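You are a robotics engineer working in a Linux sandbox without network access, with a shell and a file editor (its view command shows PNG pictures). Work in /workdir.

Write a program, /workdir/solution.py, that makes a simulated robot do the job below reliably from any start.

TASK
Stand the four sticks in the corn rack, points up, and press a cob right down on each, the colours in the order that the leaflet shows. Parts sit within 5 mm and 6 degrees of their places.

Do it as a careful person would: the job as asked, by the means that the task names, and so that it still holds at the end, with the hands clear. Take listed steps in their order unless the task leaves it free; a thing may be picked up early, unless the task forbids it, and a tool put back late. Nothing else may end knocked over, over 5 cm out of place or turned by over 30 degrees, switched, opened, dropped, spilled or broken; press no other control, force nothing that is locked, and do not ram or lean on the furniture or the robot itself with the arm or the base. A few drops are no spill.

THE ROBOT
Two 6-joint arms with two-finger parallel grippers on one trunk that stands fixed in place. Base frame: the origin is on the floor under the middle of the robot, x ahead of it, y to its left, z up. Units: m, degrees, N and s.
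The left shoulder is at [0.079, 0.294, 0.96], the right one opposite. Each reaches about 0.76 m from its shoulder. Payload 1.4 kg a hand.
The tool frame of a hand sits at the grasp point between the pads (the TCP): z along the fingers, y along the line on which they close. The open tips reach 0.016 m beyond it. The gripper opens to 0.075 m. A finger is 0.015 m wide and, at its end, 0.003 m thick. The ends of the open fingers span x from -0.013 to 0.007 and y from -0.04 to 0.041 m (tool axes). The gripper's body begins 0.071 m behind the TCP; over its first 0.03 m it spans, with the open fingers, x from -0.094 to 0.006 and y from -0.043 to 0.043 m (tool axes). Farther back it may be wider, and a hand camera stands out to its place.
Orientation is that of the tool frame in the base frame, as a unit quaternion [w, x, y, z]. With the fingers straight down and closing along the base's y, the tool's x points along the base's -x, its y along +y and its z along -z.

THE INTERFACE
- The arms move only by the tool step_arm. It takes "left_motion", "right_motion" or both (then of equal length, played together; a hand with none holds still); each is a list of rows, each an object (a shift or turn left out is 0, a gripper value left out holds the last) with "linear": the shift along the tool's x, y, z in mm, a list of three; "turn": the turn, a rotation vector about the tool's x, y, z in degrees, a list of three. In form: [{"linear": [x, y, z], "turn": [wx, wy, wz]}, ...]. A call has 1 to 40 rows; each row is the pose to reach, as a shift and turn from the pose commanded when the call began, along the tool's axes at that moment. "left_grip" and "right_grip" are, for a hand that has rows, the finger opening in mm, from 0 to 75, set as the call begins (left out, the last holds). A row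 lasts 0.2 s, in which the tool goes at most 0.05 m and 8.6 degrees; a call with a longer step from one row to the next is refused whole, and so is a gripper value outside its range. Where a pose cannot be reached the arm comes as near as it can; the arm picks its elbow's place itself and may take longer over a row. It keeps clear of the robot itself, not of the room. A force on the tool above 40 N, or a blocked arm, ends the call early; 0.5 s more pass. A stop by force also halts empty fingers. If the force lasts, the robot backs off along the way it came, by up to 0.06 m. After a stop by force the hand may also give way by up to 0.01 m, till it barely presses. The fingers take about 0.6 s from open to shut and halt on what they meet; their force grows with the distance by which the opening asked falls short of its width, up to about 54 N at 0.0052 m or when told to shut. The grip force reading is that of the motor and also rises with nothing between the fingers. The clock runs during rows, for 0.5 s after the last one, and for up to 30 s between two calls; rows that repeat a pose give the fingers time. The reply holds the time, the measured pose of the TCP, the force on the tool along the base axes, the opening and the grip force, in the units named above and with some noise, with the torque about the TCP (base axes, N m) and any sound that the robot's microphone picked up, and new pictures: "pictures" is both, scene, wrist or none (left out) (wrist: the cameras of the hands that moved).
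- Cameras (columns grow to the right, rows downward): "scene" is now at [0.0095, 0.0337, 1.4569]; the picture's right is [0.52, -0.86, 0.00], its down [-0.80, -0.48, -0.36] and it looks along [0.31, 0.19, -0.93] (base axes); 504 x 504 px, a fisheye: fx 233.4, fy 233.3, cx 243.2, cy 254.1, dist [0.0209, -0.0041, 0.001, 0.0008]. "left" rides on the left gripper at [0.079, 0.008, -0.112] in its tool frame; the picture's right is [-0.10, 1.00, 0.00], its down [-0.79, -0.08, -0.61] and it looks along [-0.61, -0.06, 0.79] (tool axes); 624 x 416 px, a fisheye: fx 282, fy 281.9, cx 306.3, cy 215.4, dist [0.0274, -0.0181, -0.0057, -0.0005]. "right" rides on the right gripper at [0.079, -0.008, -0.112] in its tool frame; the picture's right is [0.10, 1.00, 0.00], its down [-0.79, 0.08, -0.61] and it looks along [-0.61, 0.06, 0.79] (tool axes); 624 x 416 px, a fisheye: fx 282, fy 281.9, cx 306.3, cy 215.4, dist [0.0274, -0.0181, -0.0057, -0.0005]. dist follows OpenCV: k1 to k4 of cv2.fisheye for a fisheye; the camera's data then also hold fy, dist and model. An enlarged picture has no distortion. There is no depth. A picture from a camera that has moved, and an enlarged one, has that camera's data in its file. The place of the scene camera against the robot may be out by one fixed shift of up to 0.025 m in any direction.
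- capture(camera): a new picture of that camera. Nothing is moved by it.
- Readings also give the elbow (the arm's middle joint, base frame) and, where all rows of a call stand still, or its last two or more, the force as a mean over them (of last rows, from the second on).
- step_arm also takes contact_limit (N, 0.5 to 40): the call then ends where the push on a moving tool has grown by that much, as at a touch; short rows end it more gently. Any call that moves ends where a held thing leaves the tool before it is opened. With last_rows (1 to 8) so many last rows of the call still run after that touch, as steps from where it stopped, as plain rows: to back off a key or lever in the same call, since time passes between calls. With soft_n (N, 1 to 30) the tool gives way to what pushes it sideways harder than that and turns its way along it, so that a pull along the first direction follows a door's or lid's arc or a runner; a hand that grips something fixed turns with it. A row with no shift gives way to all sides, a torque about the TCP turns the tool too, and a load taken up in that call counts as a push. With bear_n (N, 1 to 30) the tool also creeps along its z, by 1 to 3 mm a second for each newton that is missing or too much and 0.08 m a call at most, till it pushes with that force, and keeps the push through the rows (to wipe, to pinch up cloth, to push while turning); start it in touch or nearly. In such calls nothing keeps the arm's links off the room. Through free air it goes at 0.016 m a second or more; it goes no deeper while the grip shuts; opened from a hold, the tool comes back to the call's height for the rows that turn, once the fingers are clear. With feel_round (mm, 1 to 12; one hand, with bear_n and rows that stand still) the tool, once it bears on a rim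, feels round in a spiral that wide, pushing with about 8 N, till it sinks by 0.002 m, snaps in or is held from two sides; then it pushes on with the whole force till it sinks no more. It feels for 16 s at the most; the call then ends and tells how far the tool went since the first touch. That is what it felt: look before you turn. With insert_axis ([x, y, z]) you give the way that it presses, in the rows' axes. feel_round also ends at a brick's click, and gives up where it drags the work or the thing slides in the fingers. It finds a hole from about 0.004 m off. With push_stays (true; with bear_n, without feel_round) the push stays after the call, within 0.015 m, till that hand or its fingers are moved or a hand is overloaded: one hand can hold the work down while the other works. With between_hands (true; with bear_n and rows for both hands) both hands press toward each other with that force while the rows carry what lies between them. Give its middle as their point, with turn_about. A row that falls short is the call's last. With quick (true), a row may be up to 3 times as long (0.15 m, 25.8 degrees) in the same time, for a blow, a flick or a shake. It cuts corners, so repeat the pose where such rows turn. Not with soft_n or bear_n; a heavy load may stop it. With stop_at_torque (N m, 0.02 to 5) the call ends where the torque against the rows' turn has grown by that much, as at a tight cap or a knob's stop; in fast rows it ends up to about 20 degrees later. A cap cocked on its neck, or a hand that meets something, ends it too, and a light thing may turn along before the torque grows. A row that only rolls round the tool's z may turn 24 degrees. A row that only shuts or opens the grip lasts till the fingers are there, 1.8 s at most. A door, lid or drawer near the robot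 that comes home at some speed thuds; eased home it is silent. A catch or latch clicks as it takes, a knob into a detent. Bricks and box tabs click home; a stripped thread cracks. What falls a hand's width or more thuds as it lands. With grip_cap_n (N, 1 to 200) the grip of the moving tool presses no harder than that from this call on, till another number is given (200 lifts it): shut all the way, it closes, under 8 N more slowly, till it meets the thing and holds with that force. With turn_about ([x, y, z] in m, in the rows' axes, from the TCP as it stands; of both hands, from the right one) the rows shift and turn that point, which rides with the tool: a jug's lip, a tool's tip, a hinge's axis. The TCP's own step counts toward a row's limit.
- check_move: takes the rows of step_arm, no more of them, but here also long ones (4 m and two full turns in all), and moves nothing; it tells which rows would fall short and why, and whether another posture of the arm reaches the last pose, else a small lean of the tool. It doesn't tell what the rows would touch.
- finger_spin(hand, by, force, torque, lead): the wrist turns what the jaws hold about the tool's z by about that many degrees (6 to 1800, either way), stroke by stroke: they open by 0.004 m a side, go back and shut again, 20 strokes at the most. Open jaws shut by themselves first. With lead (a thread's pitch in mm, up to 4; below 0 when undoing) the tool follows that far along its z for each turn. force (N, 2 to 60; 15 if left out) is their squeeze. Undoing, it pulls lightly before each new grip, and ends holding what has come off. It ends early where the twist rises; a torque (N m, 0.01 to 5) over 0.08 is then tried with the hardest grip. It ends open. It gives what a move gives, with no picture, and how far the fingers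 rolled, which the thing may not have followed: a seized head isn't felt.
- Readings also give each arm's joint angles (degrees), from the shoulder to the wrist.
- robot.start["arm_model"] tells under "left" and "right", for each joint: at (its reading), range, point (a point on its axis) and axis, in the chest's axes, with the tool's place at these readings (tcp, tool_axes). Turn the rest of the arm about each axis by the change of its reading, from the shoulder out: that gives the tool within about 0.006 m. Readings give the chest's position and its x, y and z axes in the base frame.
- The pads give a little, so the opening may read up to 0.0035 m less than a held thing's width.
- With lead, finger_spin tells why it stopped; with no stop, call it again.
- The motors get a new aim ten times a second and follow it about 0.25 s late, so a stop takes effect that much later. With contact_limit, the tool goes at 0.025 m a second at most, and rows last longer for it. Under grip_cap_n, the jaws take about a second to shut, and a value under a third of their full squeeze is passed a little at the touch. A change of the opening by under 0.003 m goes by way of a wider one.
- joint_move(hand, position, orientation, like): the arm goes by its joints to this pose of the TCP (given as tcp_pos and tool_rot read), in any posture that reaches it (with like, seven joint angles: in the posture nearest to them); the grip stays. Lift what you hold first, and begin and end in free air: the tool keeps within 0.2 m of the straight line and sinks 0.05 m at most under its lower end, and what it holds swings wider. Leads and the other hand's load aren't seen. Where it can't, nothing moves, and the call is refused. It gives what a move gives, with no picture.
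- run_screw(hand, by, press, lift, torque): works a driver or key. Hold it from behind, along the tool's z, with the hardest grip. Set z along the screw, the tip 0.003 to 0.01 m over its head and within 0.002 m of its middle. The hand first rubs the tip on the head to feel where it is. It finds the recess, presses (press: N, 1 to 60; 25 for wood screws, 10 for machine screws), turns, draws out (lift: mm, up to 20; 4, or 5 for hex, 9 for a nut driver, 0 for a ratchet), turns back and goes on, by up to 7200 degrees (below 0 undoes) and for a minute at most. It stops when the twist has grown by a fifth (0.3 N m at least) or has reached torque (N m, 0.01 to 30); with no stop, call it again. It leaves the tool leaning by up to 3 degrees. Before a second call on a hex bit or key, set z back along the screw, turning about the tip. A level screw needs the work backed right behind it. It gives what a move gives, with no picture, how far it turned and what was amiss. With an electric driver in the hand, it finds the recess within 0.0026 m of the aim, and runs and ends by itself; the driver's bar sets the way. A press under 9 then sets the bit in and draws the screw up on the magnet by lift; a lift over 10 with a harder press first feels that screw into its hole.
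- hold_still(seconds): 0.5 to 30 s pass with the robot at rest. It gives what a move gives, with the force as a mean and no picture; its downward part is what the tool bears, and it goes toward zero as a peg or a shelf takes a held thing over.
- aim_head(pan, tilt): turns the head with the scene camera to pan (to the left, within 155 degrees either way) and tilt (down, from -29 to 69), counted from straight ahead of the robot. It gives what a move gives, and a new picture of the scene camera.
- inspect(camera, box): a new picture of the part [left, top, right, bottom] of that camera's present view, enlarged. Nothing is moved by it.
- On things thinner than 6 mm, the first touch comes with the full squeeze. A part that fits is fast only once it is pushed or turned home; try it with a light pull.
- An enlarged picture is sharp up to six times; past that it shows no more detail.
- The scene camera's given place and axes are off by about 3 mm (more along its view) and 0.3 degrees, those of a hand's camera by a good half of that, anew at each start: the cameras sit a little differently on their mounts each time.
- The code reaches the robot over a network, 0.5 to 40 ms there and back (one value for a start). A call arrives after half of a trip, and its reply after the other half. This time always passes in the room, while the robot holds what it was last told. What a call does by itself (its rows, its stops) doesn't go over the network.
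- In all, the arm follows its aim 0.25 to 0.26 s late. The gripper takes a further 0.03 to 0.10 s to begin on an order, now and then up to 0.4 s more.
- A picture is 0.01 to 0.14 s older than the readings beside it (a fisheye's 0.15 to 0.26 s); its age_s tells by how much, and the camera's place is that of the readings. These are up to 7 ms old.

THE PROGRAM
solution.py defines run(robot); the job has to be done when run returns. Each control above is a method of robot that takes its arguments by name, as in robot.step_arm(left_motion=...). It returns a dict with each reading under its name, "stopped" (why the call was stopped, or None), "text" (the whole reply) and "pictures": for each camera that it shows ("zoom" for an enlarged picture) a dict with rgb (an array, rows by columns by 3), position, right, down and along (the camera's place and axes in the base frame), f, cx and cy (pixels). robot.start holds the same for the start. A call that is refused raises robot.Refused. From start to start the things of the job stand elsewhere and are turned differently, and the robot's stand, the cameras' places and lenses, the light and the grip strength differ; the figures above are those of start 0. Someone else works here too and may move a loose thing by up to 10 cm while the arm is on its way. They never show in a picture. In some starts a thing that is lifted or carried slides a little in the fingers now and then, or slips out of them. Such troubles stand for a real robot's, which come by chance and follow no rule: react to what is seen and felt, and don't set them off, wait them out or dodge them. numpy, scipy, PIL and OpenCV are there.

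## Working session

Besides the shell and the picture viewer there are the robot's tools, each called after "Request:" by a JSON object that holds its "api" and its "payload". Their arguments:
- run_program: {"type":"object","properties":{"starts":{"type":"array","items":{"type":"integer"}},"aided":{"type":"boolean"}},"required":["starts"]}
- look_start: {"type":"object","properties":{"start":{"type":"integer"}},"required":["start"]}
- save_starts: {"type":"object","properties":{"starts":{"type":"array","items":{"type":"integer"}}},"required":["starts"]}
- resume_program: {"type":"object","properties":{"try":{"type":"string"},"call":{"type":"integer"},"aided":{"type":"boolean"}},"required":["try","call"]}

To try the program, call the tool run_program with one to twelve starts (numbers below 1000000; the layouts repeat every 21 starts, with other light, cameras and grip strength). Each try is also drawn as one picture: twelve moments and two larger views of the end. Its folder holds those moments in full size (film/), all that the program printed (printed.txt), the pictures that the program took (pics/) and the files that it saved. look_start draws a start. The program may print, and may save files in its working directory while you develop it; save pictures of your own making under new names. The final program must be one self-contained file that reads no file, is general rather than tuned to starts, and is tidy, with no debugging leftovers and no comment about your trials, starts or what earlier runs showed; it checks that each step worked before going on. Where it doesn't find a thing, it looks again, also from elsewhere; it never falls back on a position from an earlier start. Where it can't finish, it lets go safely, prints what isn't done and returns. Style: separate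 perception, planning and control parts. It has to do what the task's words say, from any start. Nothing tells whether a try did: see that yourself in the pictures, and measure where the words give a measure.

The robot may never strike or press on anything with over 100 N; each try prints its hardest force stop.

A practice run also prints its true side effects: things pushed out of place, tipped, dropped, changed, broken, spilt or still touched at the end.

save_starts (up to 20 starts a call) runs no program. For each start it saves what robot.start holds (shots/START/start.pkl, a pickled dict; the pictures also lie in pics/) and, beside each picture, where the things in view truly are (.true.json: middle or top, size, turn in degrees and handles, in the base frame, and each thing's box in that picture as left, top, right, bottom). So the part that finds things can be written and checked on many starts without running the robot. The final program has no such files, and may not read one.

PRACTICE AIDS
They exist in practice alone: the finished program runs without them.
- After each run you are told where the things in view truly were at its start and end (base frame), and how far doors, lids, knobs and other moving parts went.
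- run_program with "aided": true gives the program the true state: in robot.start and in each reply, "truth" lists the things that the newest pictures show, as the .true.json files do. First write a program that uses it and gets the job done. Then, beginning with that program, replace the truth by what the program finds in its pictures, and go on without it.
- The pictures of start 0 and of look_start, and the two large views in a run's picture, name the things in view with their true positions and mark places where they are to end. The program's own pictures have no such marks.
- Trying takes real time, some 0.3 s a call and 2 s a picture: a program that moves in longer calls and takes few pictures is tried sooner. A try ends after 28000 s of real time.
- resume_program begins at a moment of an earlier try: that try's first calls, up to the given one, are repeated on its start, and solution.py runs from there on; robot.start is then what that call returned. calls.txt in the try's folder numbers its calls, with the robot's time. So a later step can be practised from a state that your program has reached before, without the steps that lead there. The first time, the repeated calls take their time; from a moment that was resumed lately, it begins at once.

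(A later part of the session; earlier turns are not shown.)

```bash
cd /workdir/dev; ls; wc -l parts/*.py; df -h /workdir | tail -1; cat build.sh; ls /workdir/runs | tail -20
```

```text
base.py
build.sh
c6.py
cal.pkl
cal2.pkl
calfit.py
calfit2.py
calfit3.py
calfit4.py
calfit5.py
dbg.py
e1.py
e2.py
e3.py
e4.py
e5.py
ed1.py
exp1.py
exp2.py
exp3.py
exp4.py
feas.py
kin0.py
lastpics.py
layouts.py
ld.py
lib.py
mont.py
ov.py
parts
parts_v1
parts_v2
parts_v3
plot.py
rackfit0.py
rackfit1.py
scn.py
st.py
stack.py
t1.py
t2.py
t_cal.py
t_far.py
t_fit.py
t_foot.py
t_leaf.py
t_lean.py
t_pick.py
t_plan.py
t_prof.py
t_spot.py
t_tow.py
t_v.py
t_viv.py
x5.py
x6.py
x7.py
x8.py
x9.py
x_common.py
   202 parts/10_geometry.py
    97 parts/20_things.py
   362 parts/30_view.py
   269 parts/40_parts.py
   132 parts/45_table.py
   267 parts/50_room.py
   258 parts/55_grips.py
   273 parts/60_body.py
   317 parts/70_scout.py
   425 parts/80_job.py
  2602 total
/dev/vda        252G   25G   57G  31% /
#!/bin/bash
# build.sh [extra files]: parts + extras -> solution.py
cd /workdir/dev; cat parts/*.py "$@" > ../solution.py; python3 -m py_compile ../solution.py && wc -l ../solution.py
026_start7
027_start7
028_start7
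029_start7
030_start7
031_start0
031_start1
031_start2
032_start105
032_start106
032_start107
032_start108
032_start109
032_start110
032_start111
032_start113
032_start114
032_start115
032_start116
032_start117
```

```bash
cd /workdir/dev; cat parts/80_job.py
```

```text
# ======================================================================================
# Control: the job
# ======================================================================================

ATTEMPTS = 8                # for each part
RIGHT_DOWN = 0.004          # a part seen higher than this over its place is not right down


@dataclass(frozen=True)
class Entry:
    """How a kind of part is set in."""
    tolerance: float        # of its foot's way into the mouth
    doubt: float            # with which the cameras may tell that way
    pushes: tuple           # in N; it gets the next one till it snaps home


ENTRY = {STICK: Entry(0.0005, 0.0007, (4.0,)), COB: Entry(0.0014, 0.0025, (9.0, 11.0, 13.0))}
POISE = 0.007               # a part is lined up with its foot so high over the mouth


@dataclass
class Aim:
    """What the cameras tell of the way into a hole or on to a stick, by the working arm's readings."""
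    mouth: np.ndarray           # the point at which the held part's foot has to enter
    home: np.ndarray            # where its foot has to end
    up: np.ndarray
    doubt: float                # of the foot's place beside the mouth


def poised(tool, seat, foot, axis):
    """The tool pose, near this one, that holds a part with its foot at a point and along an axis."""
    part = tool @ seat
    return pose_of(foot, swing(part[:3, 2], axis) @ part[:3, :3]) @ inverse(seat)


class Job:
    """Takes the parts, one after the other, from where they lie to their places."""

    def __init__(self, robot):
        self.body = Body(robot)
        self.site = Site(self.body)
        self.origin = None              # the part last picked up, as it lay
        self.pressed = set()            # the places of the cobs that are right down
        self.attempts = Counter()       # by place
        self.rack_home = None           # where the rack stood before it was drawn nearer
        self.tow = None                 # the hole by which, and the shift by which, it has to be drawn nearer

    def left_to_do(self):
        """The places, as shape and number of the hole, that are not done yet."""
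        return ([(STICK, number) for number in self.site.empty_holes()]
                + [(COB, number) for number in HOLE_NUMBERS if (COB, number) not in self.pressed])

    def next_place(self):
        if self.tow and self.tow[0] in self.site.empty_holes():
            return STICK, self.tow[0]
        return next(iter(self.left_to_do()), None)

    def holder(self):
        return next((hand for hand in HANDS if self.body.load[hand]), None)

    def do(self):
        self.site.survey()
        self.review(None)
        self.work()

    def work(self):
        """Fill the places in their order, with a look at the result after each; a step that fails is tried again."""
        place, failed = self.next_place(), False
        while place and self.attempts[place] < ATTEMPTS:
            self.attempts[place] += 1
            try:
                if failed:
                    self.recover(place)
                if place == self.next_place():
                    self.supply(*place)
                    self.site.park(*HANDS)
                    self.review(None)
                place, failed = self.next_place(), False
            except (Trouble, np.linalg.LinAlgError) as trouble:
                print(f"{place[0].name} {place[1] + 1}: {trouble}")
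                failed = True

    def review(self, unsure):
        """Look at the rack; a cob that is not seen right down has to be done again."""
        offsets = self.site.take_stock(unsure)
        self.pressed = {place for place in self.pressed if place in offsets and offsets[place][2] < RIGHT_DOWN}
        self.tow = self.needed_tow()

    def needed_tow(self):
        """How to draw the rack nearer, if a place that is left to do is out of reach."""
        site = self.site
        room, stretch = site.room(without=list(site.placed.values())), stretches(site.rack)
        if all(stretch[number] < EASY_REACH or plan_hold(room, site.wanted(shape, number))[2] > 0.1
               for shape, number in self.left_to_do()):
            return None
        self.rack_home = site.rack if self.rack_home is None else self.rack_home
        handles = [number for number in HOLE_NUMBERS if stretch[number] < EASY_REACH and (COB, number) not in site.placed]
        return plan_tow(room, site.rack, self.rack_home, handles)

    def get_clear(self):
        """Take the hands out of any tight spot, an empty one first, and park them."""
        body = self.body
        for hand in sorted(HANDS, key=lambda hand: body.load[hand] is not None):
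            if not body.holds(hand):
                body.load[hand] = None
                body.relax(hand)
                if body.opening(hand) < 0.05:
                    body.grip(hand, body.opening(hand) + 0.015)
            if self.site.room(hand).clearance(hand, body.joints(hand), body.opening(hand), body.load[hand]) < 0.015:
                self.site.draw_back(hand)
        self.site.park(*HANDS)

    def recover(self, place):
        """After a failed step, find out anew where everything is."""
        self.get_clear()
        self.review(None if self.holder() else place)
        self.site.search_table()
        if self.holder() and (self.attempts[place] % 3 == 0 or place != self.next_place()):
            self.lay_down(self.holder())

    def wind_up(self):
        """Leave the hands empty and clear, and tell what is not done."""
        try:
            self.get_clear()
            if self.holder():
                self.lay_down(self.holder())
        except Trouble as trouble:
            print(trouble)
        for shape, number in self.left_to_do():
            print(f"not done: {shape.name} {number + 1}")

    def supply(self, shape, number):
        """Bring the right part to its place at a hole."""
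        site, wanted = self.site, self.site.wanted(shape, number)
        if self.tow and (STICK, self.tow[0]) in site.placed:
            return self.draw_rack(*self.tow)
        if (shape, number) in site.placed:
            return self.press_again(number)
        stick = [site.placed[STICK, number]] if shape is COB else []
        if self.holder() is None:
            self.fetch(wanted, stick, whim=0.4 * (self.attempts[shape, number] // 3))
        route = Route(site.room(without=stick), shape, wanted.pose)
        for _ in range(3):
            hand = self.holder()
            grip = inverse(self.body.load[hand].seat)[None]
            if route.direct(hand, grip)[0] + 0.2 > route.onward(hand, grip).max():
                break
            self.pass_over(hand, route)
        return self.set_in(self.holder(), number, wanted, stick)

    # ---- picking up and laying down

    def fetch(self, wanted, stick, whim):
        for part in self.site.find(wanted.colour):
            hand, grip = self.home_in(part, wanted, stick, whim)
            if hand:
                return self.pick(hand, part, grip)
        raise Trouble(f"the {wanted} is out of reach")

    def home_in(self, part, wanted, stick, whim):
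        """Bring a hand before a lying part, till its camera finds it as thought; returns the hand and its grip."""
        site = self.site
        for _ in range(3):
            route = Route(site.room(without=stick + [part]), part.shape, wanted.pose)
            hand, grip = plan_pick(site.room(without=[part]), part, route, whim)
            if hand is None:
                return None, None
            site.park(OTHER[hand])
            self.body.grip(hand, WIDE_OPEN)
            site.go(hand, solve_joints(hand, backed(part.pose @ grip, STAND_OFF)))
            if site.look_again(part, hand) < 0.02:
                return hand, grip
        raise Trouble(f"it is not clear how the {part} lies")

    def close_on(self, hand, part):
        """Shut the fingers; if they don't find the part between them, open them again."""
        self.body.grip(hand, 0.0)
        if not 1.1 * part.shape.radius < self.body.opening(hand) < 2 * part.shape.radius + 0.004:
            self.body.grip(hand, HANDLING[part.shape].opening)
            raise Trouble(f"the {hand} hand missed the {part}")

    def reach(self, hand, tool):
        """Take the open fingers straight to a pose round a part; returns how far they stay from it."""
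        body, ahead = self.body, tool[:3, 2]
        self.site.glide(hand, backed(tool, 0.045))
        body.approach(hand, backed(tool, 0.035), ahead, 0.0015)
        for longest in (0.045, 0.008):
            missing = (tool[:3, 3] - body.pose(hand)[:3, 3]) @ ahead
            if missing > 0.002:
                body.feed(hand, min(missing - 0.0005, longest) * ahead, stride=0.007)
        return np.linalg.norm(tool[:3, 3] - body.pose(hand)[:3, 3])

    def pick(self, hand, part, grip):
        body, site, opening = self.body, self.site, HANDLING[part.shape].opening
        body.grip(hand, opening)
        if self.reach(hand, above_table(part.pose @ grip, opening, site.rack[2, 3])) > 0.008:
            raise Trouble(f"something keeps the {hand} hand from the {part}")
        self.close_on(hand, part)
        site.lying.remove(part)
        self.origin = replace(part)
        body.set_load(hand, Load(part, inverse(body.pose(hand)) @ part.pose))
        site.draw_back(hand)
        self.look_at_load(hand, [hand])

    def lay_down(self, hand):
        body, site, load = self.body, self.site, self.body.load[hand]
        tool = plan_lay_down(site.room(hand), hand, load, self.origin)
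        site.go(hand, solve_joints(hand, shifted(tool, HOVER * Z)))
        site.glide(hand, tool, stride=0.008)
        site.lying.append(body.held(hand))
        body.set_load(hand, None)
        body.grip(hand, HANDLING[load.part.shape].opening)
        site.draw_back(hand)
        site.park(hand)

    # ---- held parts

    def fit_load(self, hand, views, others=(), anchors=None):
        """Fit other parts, and a hand's load, to views of which one is that hand's; the load's seat is renewed."""
        self.site.check_move(hand, None)
        load, fits = self.body.load[hand], []
        for looseness, order in ((1.0, views), (3.0, views[::-1]), (5.0, views)):
            guess = Guess(replace(self.body.held(hand)), held_doubt(load.seat, looseness), hand)
            fits.append(Fit(order, [*others, guess], self.site.hidden, anchors))
            if fits[-1].agreement() > 0.82:
                break
        fit = max(fits, key=lambda fit: fit.agreement() + 0.06 * (fit is fits[0]))
        if fit.agreement() > 0.6:
            load.seat = inverse(self.body.pose(hand)) @ fit.pose(hand)
        elif len(views) > 1:
            raise Trouble(f"the {load.part} in the {hand} hand cannot be made out")
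        return fit

    def look_at_load(self, hand, cameras):
        ends = self.body.held(hand).ends
        return self.fit_load(hand, [self.body.look(camera, ends, margin=0.25) for camera in cameras])

    def pass_over(self, giver, route):
        body, site, taker = self.body, self.site, OTHER[giver]
        load = body.load[giver]
        part, opening = load.part, HANDLING[load.part.shape].opening
        place = np.array([np.clip(self.origin.middle[0] + 0.04, 0.42, 0.52), 0.0, site.rack[2, 3] + 0.17])
        q, grip = plan_hand_over(site.room(), giver, load, route, place)
        site.park(taker)
        site.go(giver, q)
        body.grip(taker, WIDE_OPEN)
        site.go(taker, solve_joints(taker, backed(body.held(giver).pose @ grip, STAND_OFF)))
        fit = self.look_at_load(giver, [giver, taker])
        if fit.agreement(taker) < 0.6:
            raise Trouble(f"the {taker} hand does not see the {part}")
        if hand_gaps(part.shape, inverse(load.seat), grip) < 0.003:
            raise Trouble(f"the {part} has slid too far to be passed as planned")
        pose, giving = fit.pose(taker), body.pose(giver)
        body.grip(taker, opening)
        if self.reach(taker, pose @ grip) > 0.007 or np.linalg.norm(difference(giving, body.pose(giver))[:3]) > 0.006:
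            raise Trouble(f"the hands are in each other's way at the {part}")
        site.check_move(giver, None)
        self.close_on(taker, part)
        body.set_load(giver, None)
        body.set_load(taker, Load(part, inverse(body.pose(taker)) @ pose))
        body.grip(giver, opening)
        site.draw_back(giver)
        self.look_at_load(taker, [taker, giver])

    # ---- setting in

    def take_aim(self, hand, number, stick, cameras, jolted):
        """Measure the held part against its hole, or against its stick, which leans more once it has been jolted."""
        body, site = self.body, self.site
        part, hole = body.held(hand), site.hole(number)
        sought = np.r_[part.ends, [hole + 0.02 * Z * (1 if stick else -1)]]
        views = [body.look(camera, sought, margin=0.12) for camera in cameras]
        others = [Guess(other, pose_doubt(0.0007, (1.5 if jolted else 0.6) * DEG, -STICK.seat / 2)) for other in stick]
        anchors = {view: marks for view in views if not stick and (marks := find_hole(view, hole))}
        fit = self.fit_load(hand, views, others, anchors)

        def mouth(state=None):
            return apply(fit.part_pose(others[0], state), STICK.length * Z) if stick else hole

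        home = apply(fit.part_pose(others[0]), -STICK.seat / 2 * Z) - STICK.seat / 2 * Z if stick else hole
        doubt = fit.doubt_of(lambda state: (fit.part_pose(fit.guesses[-1], state)[:3, 3] - mouth(state))[:2])
        frame = fit.frame(hand)
        return Aim(apply(frame, mouth()), apply(frame, home + part.shape.seat * Z), frame[:3, 2],
                   np.sqrt(np.trace(doubt)))

    def post_watch(self, hand, number, stick, eyes):
        """Send the other hand to where it sees the hole, or the stick's point, from another side than these eyes."""
        body, site, helper = self.body, self.site, OTHER[hand]
        mouth = site.hole(number) + (STICK.length + STICK.seat if stick else 0.0) * Z
        load = body.load[hand]
        stages = [poised(body.pose(hand), load.seat, mouth + height * Z, Z) for height in (0.03, 0.0, -0.04)]
        balls = [arm_balls(hand, solve_joints(hand, stage), WIDE_OPEN) for stage in stages]
        room = replace(site.room(without=stick), other_arm=tuple(map(np.concatenate, zip(*balls))))
        wanted = mouth + np.outer(np.linspace(-0.08 if stick else 0, load.part.shape.length, 14), Z)
        body.grip(helper, WIDE_OPEN)
        site.go_to_any(helper, watch_postures(room, helper, mouth + np.outer([0.002, 0.012], Z), wanted, eyes))

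    def line_up(self, hand, number, stick, failures):
        """Bring the held part's foot just over the mouth, on the line along which the shoulder will lower it."""
        body, load = self.body, self.body.load[hand]
        entry = ENTRY[load.part.shape]
        stray = (failures > 1) * 1.5 * entry.tolerance * heading(np.float64(2.4 * failures))
        cameras = [hand, OTHER[hand]] + ["scene"] * bool(stick)
        eyes = [apply(body.pose(hand), CAMERA_SEAT[hand])]
        self.post_watch(hand, number, stick, eyes)
        self.site.check_rack()
        for look in range(10):
            aim = self.take_aim(hand, number, stick, cameras, failures > 0)
            part, target = body.held(hand), aim.mouth + stray - 0.0005 * aim.up
            way = shoulder_swing(hand, body.pose(hand), load.seat[:3, 3])
            height = (part.at(0) - target) @ aim.up
            aside = np.linalg.norm(part.at(0) - height * way / (way @ aim.up) - target)
            sure = aim.doubt < entry.doubt * (2.2 if len(eyes) > 2 else 1.0)
            if (look and sure and aside < entry.tolerance * (1 + look / 4) and 0.001 < height < POISE + 0.005
                    and angle_between(part.axis, aim.up) < 2 * DEG):
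                return aim
            if look and not sure:
                if "scene" in cameras:
                    eyes.append(apply(body.pose(OTHER[hand]), CAMERA_SEAT[OTHER[hand]]))
                    self.post_watch(hand, number, stick, eyes)
                cameras = [hand, OTHER[hand], "scene"]
            over = target + (POISE + 0.003 * (not sure)) * way / (way @ aim.up)
            body.approach(hand, poised(body.pose(hand), load.seat, over, aim.up), -aim.up, 0.7 * entry.tolerance,
                          load.seat[:3, 3], rounds=4)
        raise Trouble(f"the {load.part} cannot be lined up")

    def enter(self, hand, aim):
        """Lower the part's foot into the mouth; if it lands beside it, lift it again."""
        body, seat, over = self.body, self.body.load[hand].seat, self.body.pose(hand)
        body.dip(hand, seat[:3, 3], (body.held(hand).at(0) - aim.mouth) @ aim.up + 0.003)
        body.feed(hand, -0.012 * aim.up, stride=0.002)
        self.site.check_move(hand, None)
        entered = (aim.mouth - body.held(hand).at(0)) @ aim.up > 0.0075
        if not entered:
            self.site.glide(hand, shifted(over, 0.005 * aim.up), stride=0.01)
        return entered

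    def press(self, hand):
        """Push the held part down; returns whether it was heard to snap home."""
        body, load, snaps = self.body, self.body.load[hand], self.body.snaps
        for force in ENTRY[load.part.shape].pushes:
            if body.snaps == snaps:
                body.push(hand, -force * Z, load.seat[:3, 3])
        return body.snaps > snaps

    def let_go(self, hand):
        shape, self.body.load[hand] = self.body.load[hand].part.shape, None
        self.body.grip(hand, HANDLING[shape].opening)
        self.site.draw_back(hand)

    def set_in(self, hand, number, wanted, stick):
        body, site, load = self.body, self.site, self.body.load[hand]
        tools, scores = best_placing(site.room(without=stick), hand, inverse(load.seat)[None], wanted.shape, wanted.pose)
        if scores[0] <= 0:
            raise Trouble(f"the {hand} hand cannot bring the {wanted} to its place")
        site.park(OTHER[hand])
        site.go(hand, solve_joints(hand, shifted(tools[0], HOVER * Z)))
        for failures in range(6):
            aim = self.line_up(hand, number, stick, failures)
            if self.enter(hand, aim):
                break
        else:
            raise Trouble(f"the {wanted} does not go in")
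        home = poised(body.pose(hand), load.seat, aim.home, aim.up)
        body.feed(hand, home[:3, 3] - body.pose(hand)[:3, 3])
        snapped = self.press(hand)
        if not snapped and (body.held(hand).at(0) - aim.home) @ aim.up > 0.006:
            site.glide(hand, shifted(home, 0.052 * aim.up), stride=0.008)
            raise Trouble(f"the {wanted} does not go right down")
        site.placed[wanted.shape, number] = wanted
        if stick and snapped:
            self.pressed.add((COB, number))
        self.let_go(hand)

    # ---- parts that stand in the rack

    def take_hold(self, shape, number):
        """Close a hand on a part that stands in the rack; returns that hand."""
        body, site = self.body, self.site
        if self.holder():
            self.lay_down(self.holder())
        part = site.placed[shape, number]
        hand, tool, score = plan_hold(site.room(without=[part, site.placed[STICK, number]]), part)
        if score <= 0:
            raise Trouble(f"the {part} is out of reach")
        body.grip(hand, WIDE_OPEN)
        site.go(hand, solve_joints(hand, backed(tool, STAND_OFF)))
        fit = site.fit_standing(part, [site.look_at_rack(hand), site.look_at_rack("scene")])
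        if fit is None:
            raise Trouble(f"the {part} is not seen in the rack")
        seen = fit.pose(hand)
        body.grip(hand, HANDLING[shape].opening)
        if self.reach(hand, seen @ inverse(part.pose) @ tool) > 0.008:
            raise Trouble(f"something keeps the {hand} hand from the {part}")
        self.close_on(hand, part)
        body.load[hand] = Load(replace(part), inverse(body.pose(hand)) @ seen)
        return hand

    def press_again(self, number):
        """Press down a cob that is on its stick already."""
        hand = self.take_hold(COB, number)
        self.press(hand)
        self.pressed.add((COB, number))
        self.let_go(hand)

    def draw_rack(self, number, shift):
        """Slide the rack by one of its sticks."""
        body, hand = self.body, self.take_hold(STICK, number)
        goal = body.pose(hand)[:3, 3] + shift
        for _ in range(3):
            missing = goal - body.pose(hand)[:3, 3]
            lead = np.linalg.norm(difference(body.read_pose(hand), body.aim[hand])[:3])
            if np.linalg.norm(missing) > 0.003 and lead < LONGEST_LEAD:
                body.feed(hand, missing, stride=0.003)
        self.press(hand)
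        self.let_go(hand)


def run(robot):
    job = Job(robot)
    try:
        job.do()
    except Trouble as trouble:
        print(trouble)
    job.wind_up()
```

```bash
cd /workdir/dev; cat parts/10_geometry.py parts/20_things.py
```

```text
"""Stand four sticks in the corn rack and press a cob down on each, in the leaflet's order.

The arms' readings are too rough for the job, so the program first calibrates both arms and
all cameras on the rack. Every part is picked up lying, passed between the hands where that
gives a better hold, and guided into place under the eyes of both hand cameras.

Parts: geometry and kinematics, perception, planning, control. Lengths are in metres and
angles in radians; poses are 4 x 4 matrices in the base frame.
"""
import copy
import re
import itertools
from collections import Counter
from dataclasses import dataclass, replace

import cv2
import numpy as np
from scipy import ndimage
from scipy.optimize import least_squares
from scipy.spatial.transform import Rotation

# ======================================================================================
# Geometry and kinematics
# ======================================================================================

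DEG = np.pi / 180
X, Y, Z = np.eye(3)
HANDS = ("left", "right")
SIGN = {"left": 1.0, "right": -1.0}
OTHER = {"left": "right", "right": "left"}


class Trouble(Exception):
    """A step did not work."""


def unit(v):
    return v / np.maximum(np.linalg.norm(v, axis=-1, keepdims=True), 1e-12)


def angle_between(a, b):
    return np.arccos(np.clip(np.sum(unit(a) * unit(b), -1), -1, 1))


def heading(angle):
    return np.stack([np.cos(angle), np.sin(angle), np.zeros_like(angle)], -1)


def turn(axis, angle):
    """Rotation about coordinate axis 0, 1 or 2, for one angle or an array of them."""
    angle = np.asarray(angle, float)
    i, j = (axis + 1) % 3, (axis + 2) % 3
    rot = np.zeros(angle.shape + (3, 3))
    rot[..., axis, axis] = 1
    rot[..., i, i] = rot[..., j, j] = np.cos(angle)
    rot[..., j, i] = np.sin(angle)
    rot[..., i, j] = -rot[..., j, i]
    return rot


def pose_of(position, rot=np.eye(3)):
    position = np.asarray(position, float)
    pose = np.zeros(np.broadcast_shapes(position.shape[:-1], rot.shape[:-2]) + (4, 4))
    pose[..., :3, :3], pose[..., :3, 3], pose[..., 3, 3] = rot, position, 1
    return pose


def inverse(pose):
    rot = np.swapaxes(pose[..., :3, :3], -1, -2)
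    return pose_of(-(rot @ pose[..., :3, 3:])[..., 0], rot)


def apply(pose, points):
    """Points carried by one pose, or by each of an array of poses."""
    points = np.asarray(points, float)
    if points.ndim == 1:
        return pose[..., :3, :3] @ points + pose[..., :3, 3]
    return points @ np.swapaxes(pose[..., :3, :3], -1, -2) + pose[..., None, :3, 3]


def shifted(pose, shift):
    return pose_of(pose[..., :3, 3] + shift, pose[..., :3, :3])


def nudge(six):
    """The pose that six numbers stand for: a shift and a rotation vector."""
    return pose_of(six[..., :3], Rotation.from_rotvec(six[..., 3:]).as_matrix())


def difference(a, b):
    """The six numbers that lead from pose a to pose b, in a's axes."""
    step = inverse(a) @ b
    return np.concatenate([step[..., :3, 3], Rotation.from_matrix(step[..., :3, :3]).as_rotvec()], -1)


def between(a, b, fractions):
    return a @ nudge(np.outer(fractions, difference(a, b)))


def spaced(a, b, stride, angle):
    """Poses on the straight way from a to b, in even steps of less than this shift and turn."""
    step = difference(a, b)
    count = int(max(np.linalg.norm(step[:3]) / stride, np.linalg.norm(step[3:]) / angle)) + 1
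    return between(a, b, np.arange(1, count + 1) / count)


def swing(a, b):
    """The smallest rotation that takes direction a to direction b."""
    return Rotation.from_rotvec(unit(np.cross(a, b)) * angle_between(a, b)).as_matrix()


def combinations(*choices):
    return [grid.ravel() for grid in np.meshgrid(*choices, indexing="ij")]


def slopes(function, at, step=1e-5):
    """Numerical derivative of a vector function, one column for each argument."""
    base = function(at)
    return np.stack([(function(at + step * e) - base) / step for e in np.eye(len(at))], -1)


# Joints are counted as: azimuth, shoulder, elbow, wrist pitch, wrist yaw, roll.
# At zero the upper arm is upright, and the forearm and the tool point ahead.
ARM_ROOT = {hand: np.array([0.06, 0.3 * SIGN[hand], 0.96]) for hand in HANDS}
SHOULDER_OFFSET, UPPER_ARM, WRIST_LINK = 0.02, 0.264, 0.074
FOREARM = np.array([0.245, 0.0, 0.06])
WRIST_TO_TCP = np.array([0.044, 0.0, 0.1663])
TOOL_AT_ZERO = np.array([[0.0, 0.0, 1.0], [0.0, 1.0, 0.0], [-1.0, 0.0, 0.0]])
ELBOW_STRAIGHT = -np.arctan2(FOREARM[0], FOREARM[2])
JOINT_LOW = np.array([-100 * DEG, -60 * DEG, ELBOW_STRAIGHT, -88 * DEG, -88 * DEG, -118 * DEG])
JOINT_HIGH = np.array([100, 118, 85, 88, 88, 118]) * DEG


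def tool_axes(azimuth, pitch, roll=0.0):
    """Tool orientation: pointing to the azimuth, down by the pitch, camera underneath at no roll."""
    return turn(2, azimuth) @ turn(1, pitch) @ turn(0, roll) @ TOOL_AT_ZERO


def joints_from_reading(hand, degrees):
    a, s = np.array(degrees, float) * DEG, SIGN[hand]
    return np.array([-s * a[0], a[1], a[3] - np.pi / 2, a[4], s * (a[5] - np.pi / 2), -s * a[6]])


def link_frames(hand, q):
    """Frames at the shoulder, the elbow, the wrist's pitch joint, its yaw joint, and the tool."""
    base = turn(2, q[..., 0])
    upper = base @ turn(1, q[..., 1])
    fore = upper @ turn(1, q[..., 2])
    wrist = fore @ turn(1, q[..., 3])
    palm = wrist @ turn(2, q[..., 4])
    tool = palm @ turn(0, q[..., 5]) @ TOOL_AT_ZERO
    shoulder_at = ARM_ROOT[hand] + base[..., 0] * SHOULDER_OFFSET
    elbow_at = shoulder_at + upper[..., 2] * UPPER_ARM
    wrist_at = elbow_at + fore @ FOREARM
    palm_at = wrist_at + wrist[..., 0] * WRIST_LINK
    return (pose_of(shoulder_at, upper), pose_of(elbow_at, fore), pose_of(wrist_at, wrist),
            pose_of(palm_at, palm), pose_of(palm_at + tool @ WRIST_TO_TCP, tool))


def forward(hand, q):
    return link_frames(hand, q)[-1]


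def solve_joints(hand, pose):
    """Joint angles for a tool pose; beyond its reach the elbow comes out straight."""
    rot = pose[..., :3, :3]
    palm = pose[..., :3, 3] - rot @ WRIST_TO_TCP - ARM_ROOT[hand]
    azimuth = np.arctan2(palm[..., 1], palm[..., 0])
    m = turn(2, -azimuth) @ rot @ TOOL_AT_ZERO.T
    pitch = np.arctan2(-m[..., 2, 0], m[..., 0, 0])
    out = np.hypot(palm[..., 0], palm[..., 1]) - SHOULDER_OFFSET - WRIST_LINK * np.cos(pitch)
    up = palm[..., 2] + WRIST_LINK * np.sin(pitch)
    a, b = UPPER_ARM, np.linalg.norm(FOREARM)
    bend = np.arccos(np.clip((out ** 2 + up ** 2 - a * a - b * b) / (2 * a * b), -1, 1))
    shoulder = np.arctan2(out, up) - np.arctan2(b * np.sin(bend), a + b * np.cos(bend))
    elbow = bend + ELBOW_STRAIGHT
    wrist = (pitch - shoulder - elbow + np.pi) % (2 * np.pi) - np.pi
    return np.stack([azimuth, shoulder, elbow, wrist, np.arcsin(np.clip(m[..., 1, 0], -1, 1)),
                     np.arctan2(-m[..., 1, 2], m[..., 1, 1])], -1)


def joint_room(q):
    """How far the joints are from their limits; a nearly straight elbow counts as at its limit."""
    room = np.minimum(q - JOINT_LOW, JOINT_HIGH - q)
    room[..., 2] = np.minimum(room[..., 2], q[..., 2] - ELBOW_STRAIGHT - 9 * DEG)
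    return room.min(-1)


def gravity_torques(hand, q):
    """Rough torque of the arm's own weight on each joint, in N m."""
    shoulder, elbow, wrist, palm, tool = link_frames(hand, q)
    at = [f[..., :3, 3] for f in (shoulder, elbow, wrist, palm)]
    masses = ((1.5, (at[0] + at[1]) / 2), (1.0, (at[1] + at[2]) / 2), (0.5, at[3]),
              (1.0, at[3] + 0.066 * tool[..., :3, 2]))
    axes = (shoulder[..., :3, 1],) * 3 + (palm[..., :3, 2],)
    torques = np.zeros(q.shape)
    for j in range(4):
        moment = sum(mass * np.cross(centre - at[j], -9.81 * Z) for mass, centre in masses[j:])
        torques[..., j + 1] = np.sum(axes[j] * moment, -1)
    return torques


# ======================================================================================
# The things of the job
# ======================================================================================

TABLE_HEIGHT_GUESS = 0.74
CLUTTER_HEIGHT = 0.017      # the tray's rim and the stick rest stay below this

# The rack's frame lies on the table under its middle; x runs along the holes, from left
# to right for someone who faces the label.
RACK_HALF = np.array([0.145, 0.055])
RACK_HEIGHT = 0.045
RACK_CORNERS = np.array([[sx * RACK_HALF[0], sy * RACK_HALF[1], z] for z in (RACK_HEIGHT, 0.0)
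                         for sx, sy in ((-1, -1), (1, -1), (1, 1), (-1, 1))])
HOLE_RADIUS = 0.004
RACK_HOLES = np.array([[x, 0.0, RACK_HEIGHT] for x in (-0.105, -0.035, 0.035, 0.105)])
HOLE_NUMBERS = range(len(RACK_HOLES))

# The leaflet's frame lies in the middle of its lower edge; x runs to the right and y up the sheet.
LEAFLET_SIZE = np.array([0.424, 0.3])
LEAFLET_SLOPE = 60 * DEG
LEAFLET_CORNERS = np.array([[-0.5, 0, 0], [0.5, 0, 0], [0.5, 1, 0], [-0.5, 1, 0]]) * np.r_[LEAFLET_SIZE, 0]


@dataclass(frozen=True)
class Shape:
    """A body of revolution: its radius at some distances from its foot."""
    name: str
    heights: tuple
    radii: tuple
    roughness: float        # how far its outline strays from that
    weight: float           # in N
    seat: float             # height of its foot over the rack's top when it is right down

    @property
    def length(self):
        return self.heights[-1]

    @property
    def radius(self):
        return max(self.radii)

    def radius_at(self, heights):
        return np.interp(heights, self.heights, self.radii)


STICK = Shape("stick", (0, 0.001, 0.118, 0.13), (0.0025, 0.0035, 0.0035, 0.0007), 0.0002, 0.0, -0.038)
COB = Shape("cob", (0, 0.006, 0.1, 0.13, 0.15), (0.017, 0.0215, 0.021, 0.016, 0.006), 0.001, 2.1, 0.052)

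# Tints (log of red over green, and of blue over green), and how much they vary.
TINTS = {"wood": (0.26, -0.42, 0.1, 0.12), "white": (0.15, -0.3, 0.08, 0.09), "yellow": (0.35, -1.1, 0.13, 0.3),
         "red": (0.9, -0.35, 0.25, 0.18), "purple": (0.28, 0.2, 0.14, 0.13),
         "paper": (0.15, -0.2, 0.1, 0.1), "table": (0.41, -0.4, 0.08, 0.09)}
COB_COLOURS = ("white", "yellow", "red", "purple")


@dataclass(eq=False)
class Part:
    """A stick or a cob. Its frame lies in the middle of its foot, with z toward its point."""
    shape: Shape
    pose: np.ndarray
    colour: str = "wood"
    merit: float = 1.0      # how clearly it was seen

    def at(self, height):
        return self.pose[:3, 3] + np.multiply.outer(height, self.axis)

    @property
    def axis(self):
        return self.pose[:3, 2]

    @property
    def middle(self):
        return self.at(self.shape.length / 2)

    @property
    def ends(self):
        return self.at(np.array([0, self.shape.length]))

    def __str__(self):
        return name_of(self.colour)


def name_of(colour):
    return "stick" if colour == "wood" else f"{colour} cob"


def shape_of(colour):
    return STICK if colour == "wood" else COB


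def part_pose(foot, axis):
    """A part's frame; its x points down if the part lies, and ahead if it stands."""
    axis = unit(np.asarray(axis, float))
    across = unit(np.cross(axis, X if abs(axis[2]) > 0.9 else -Z))
    return pose_of(foot, np.stack([np.cross(across, axis), across, axis], -1))
```

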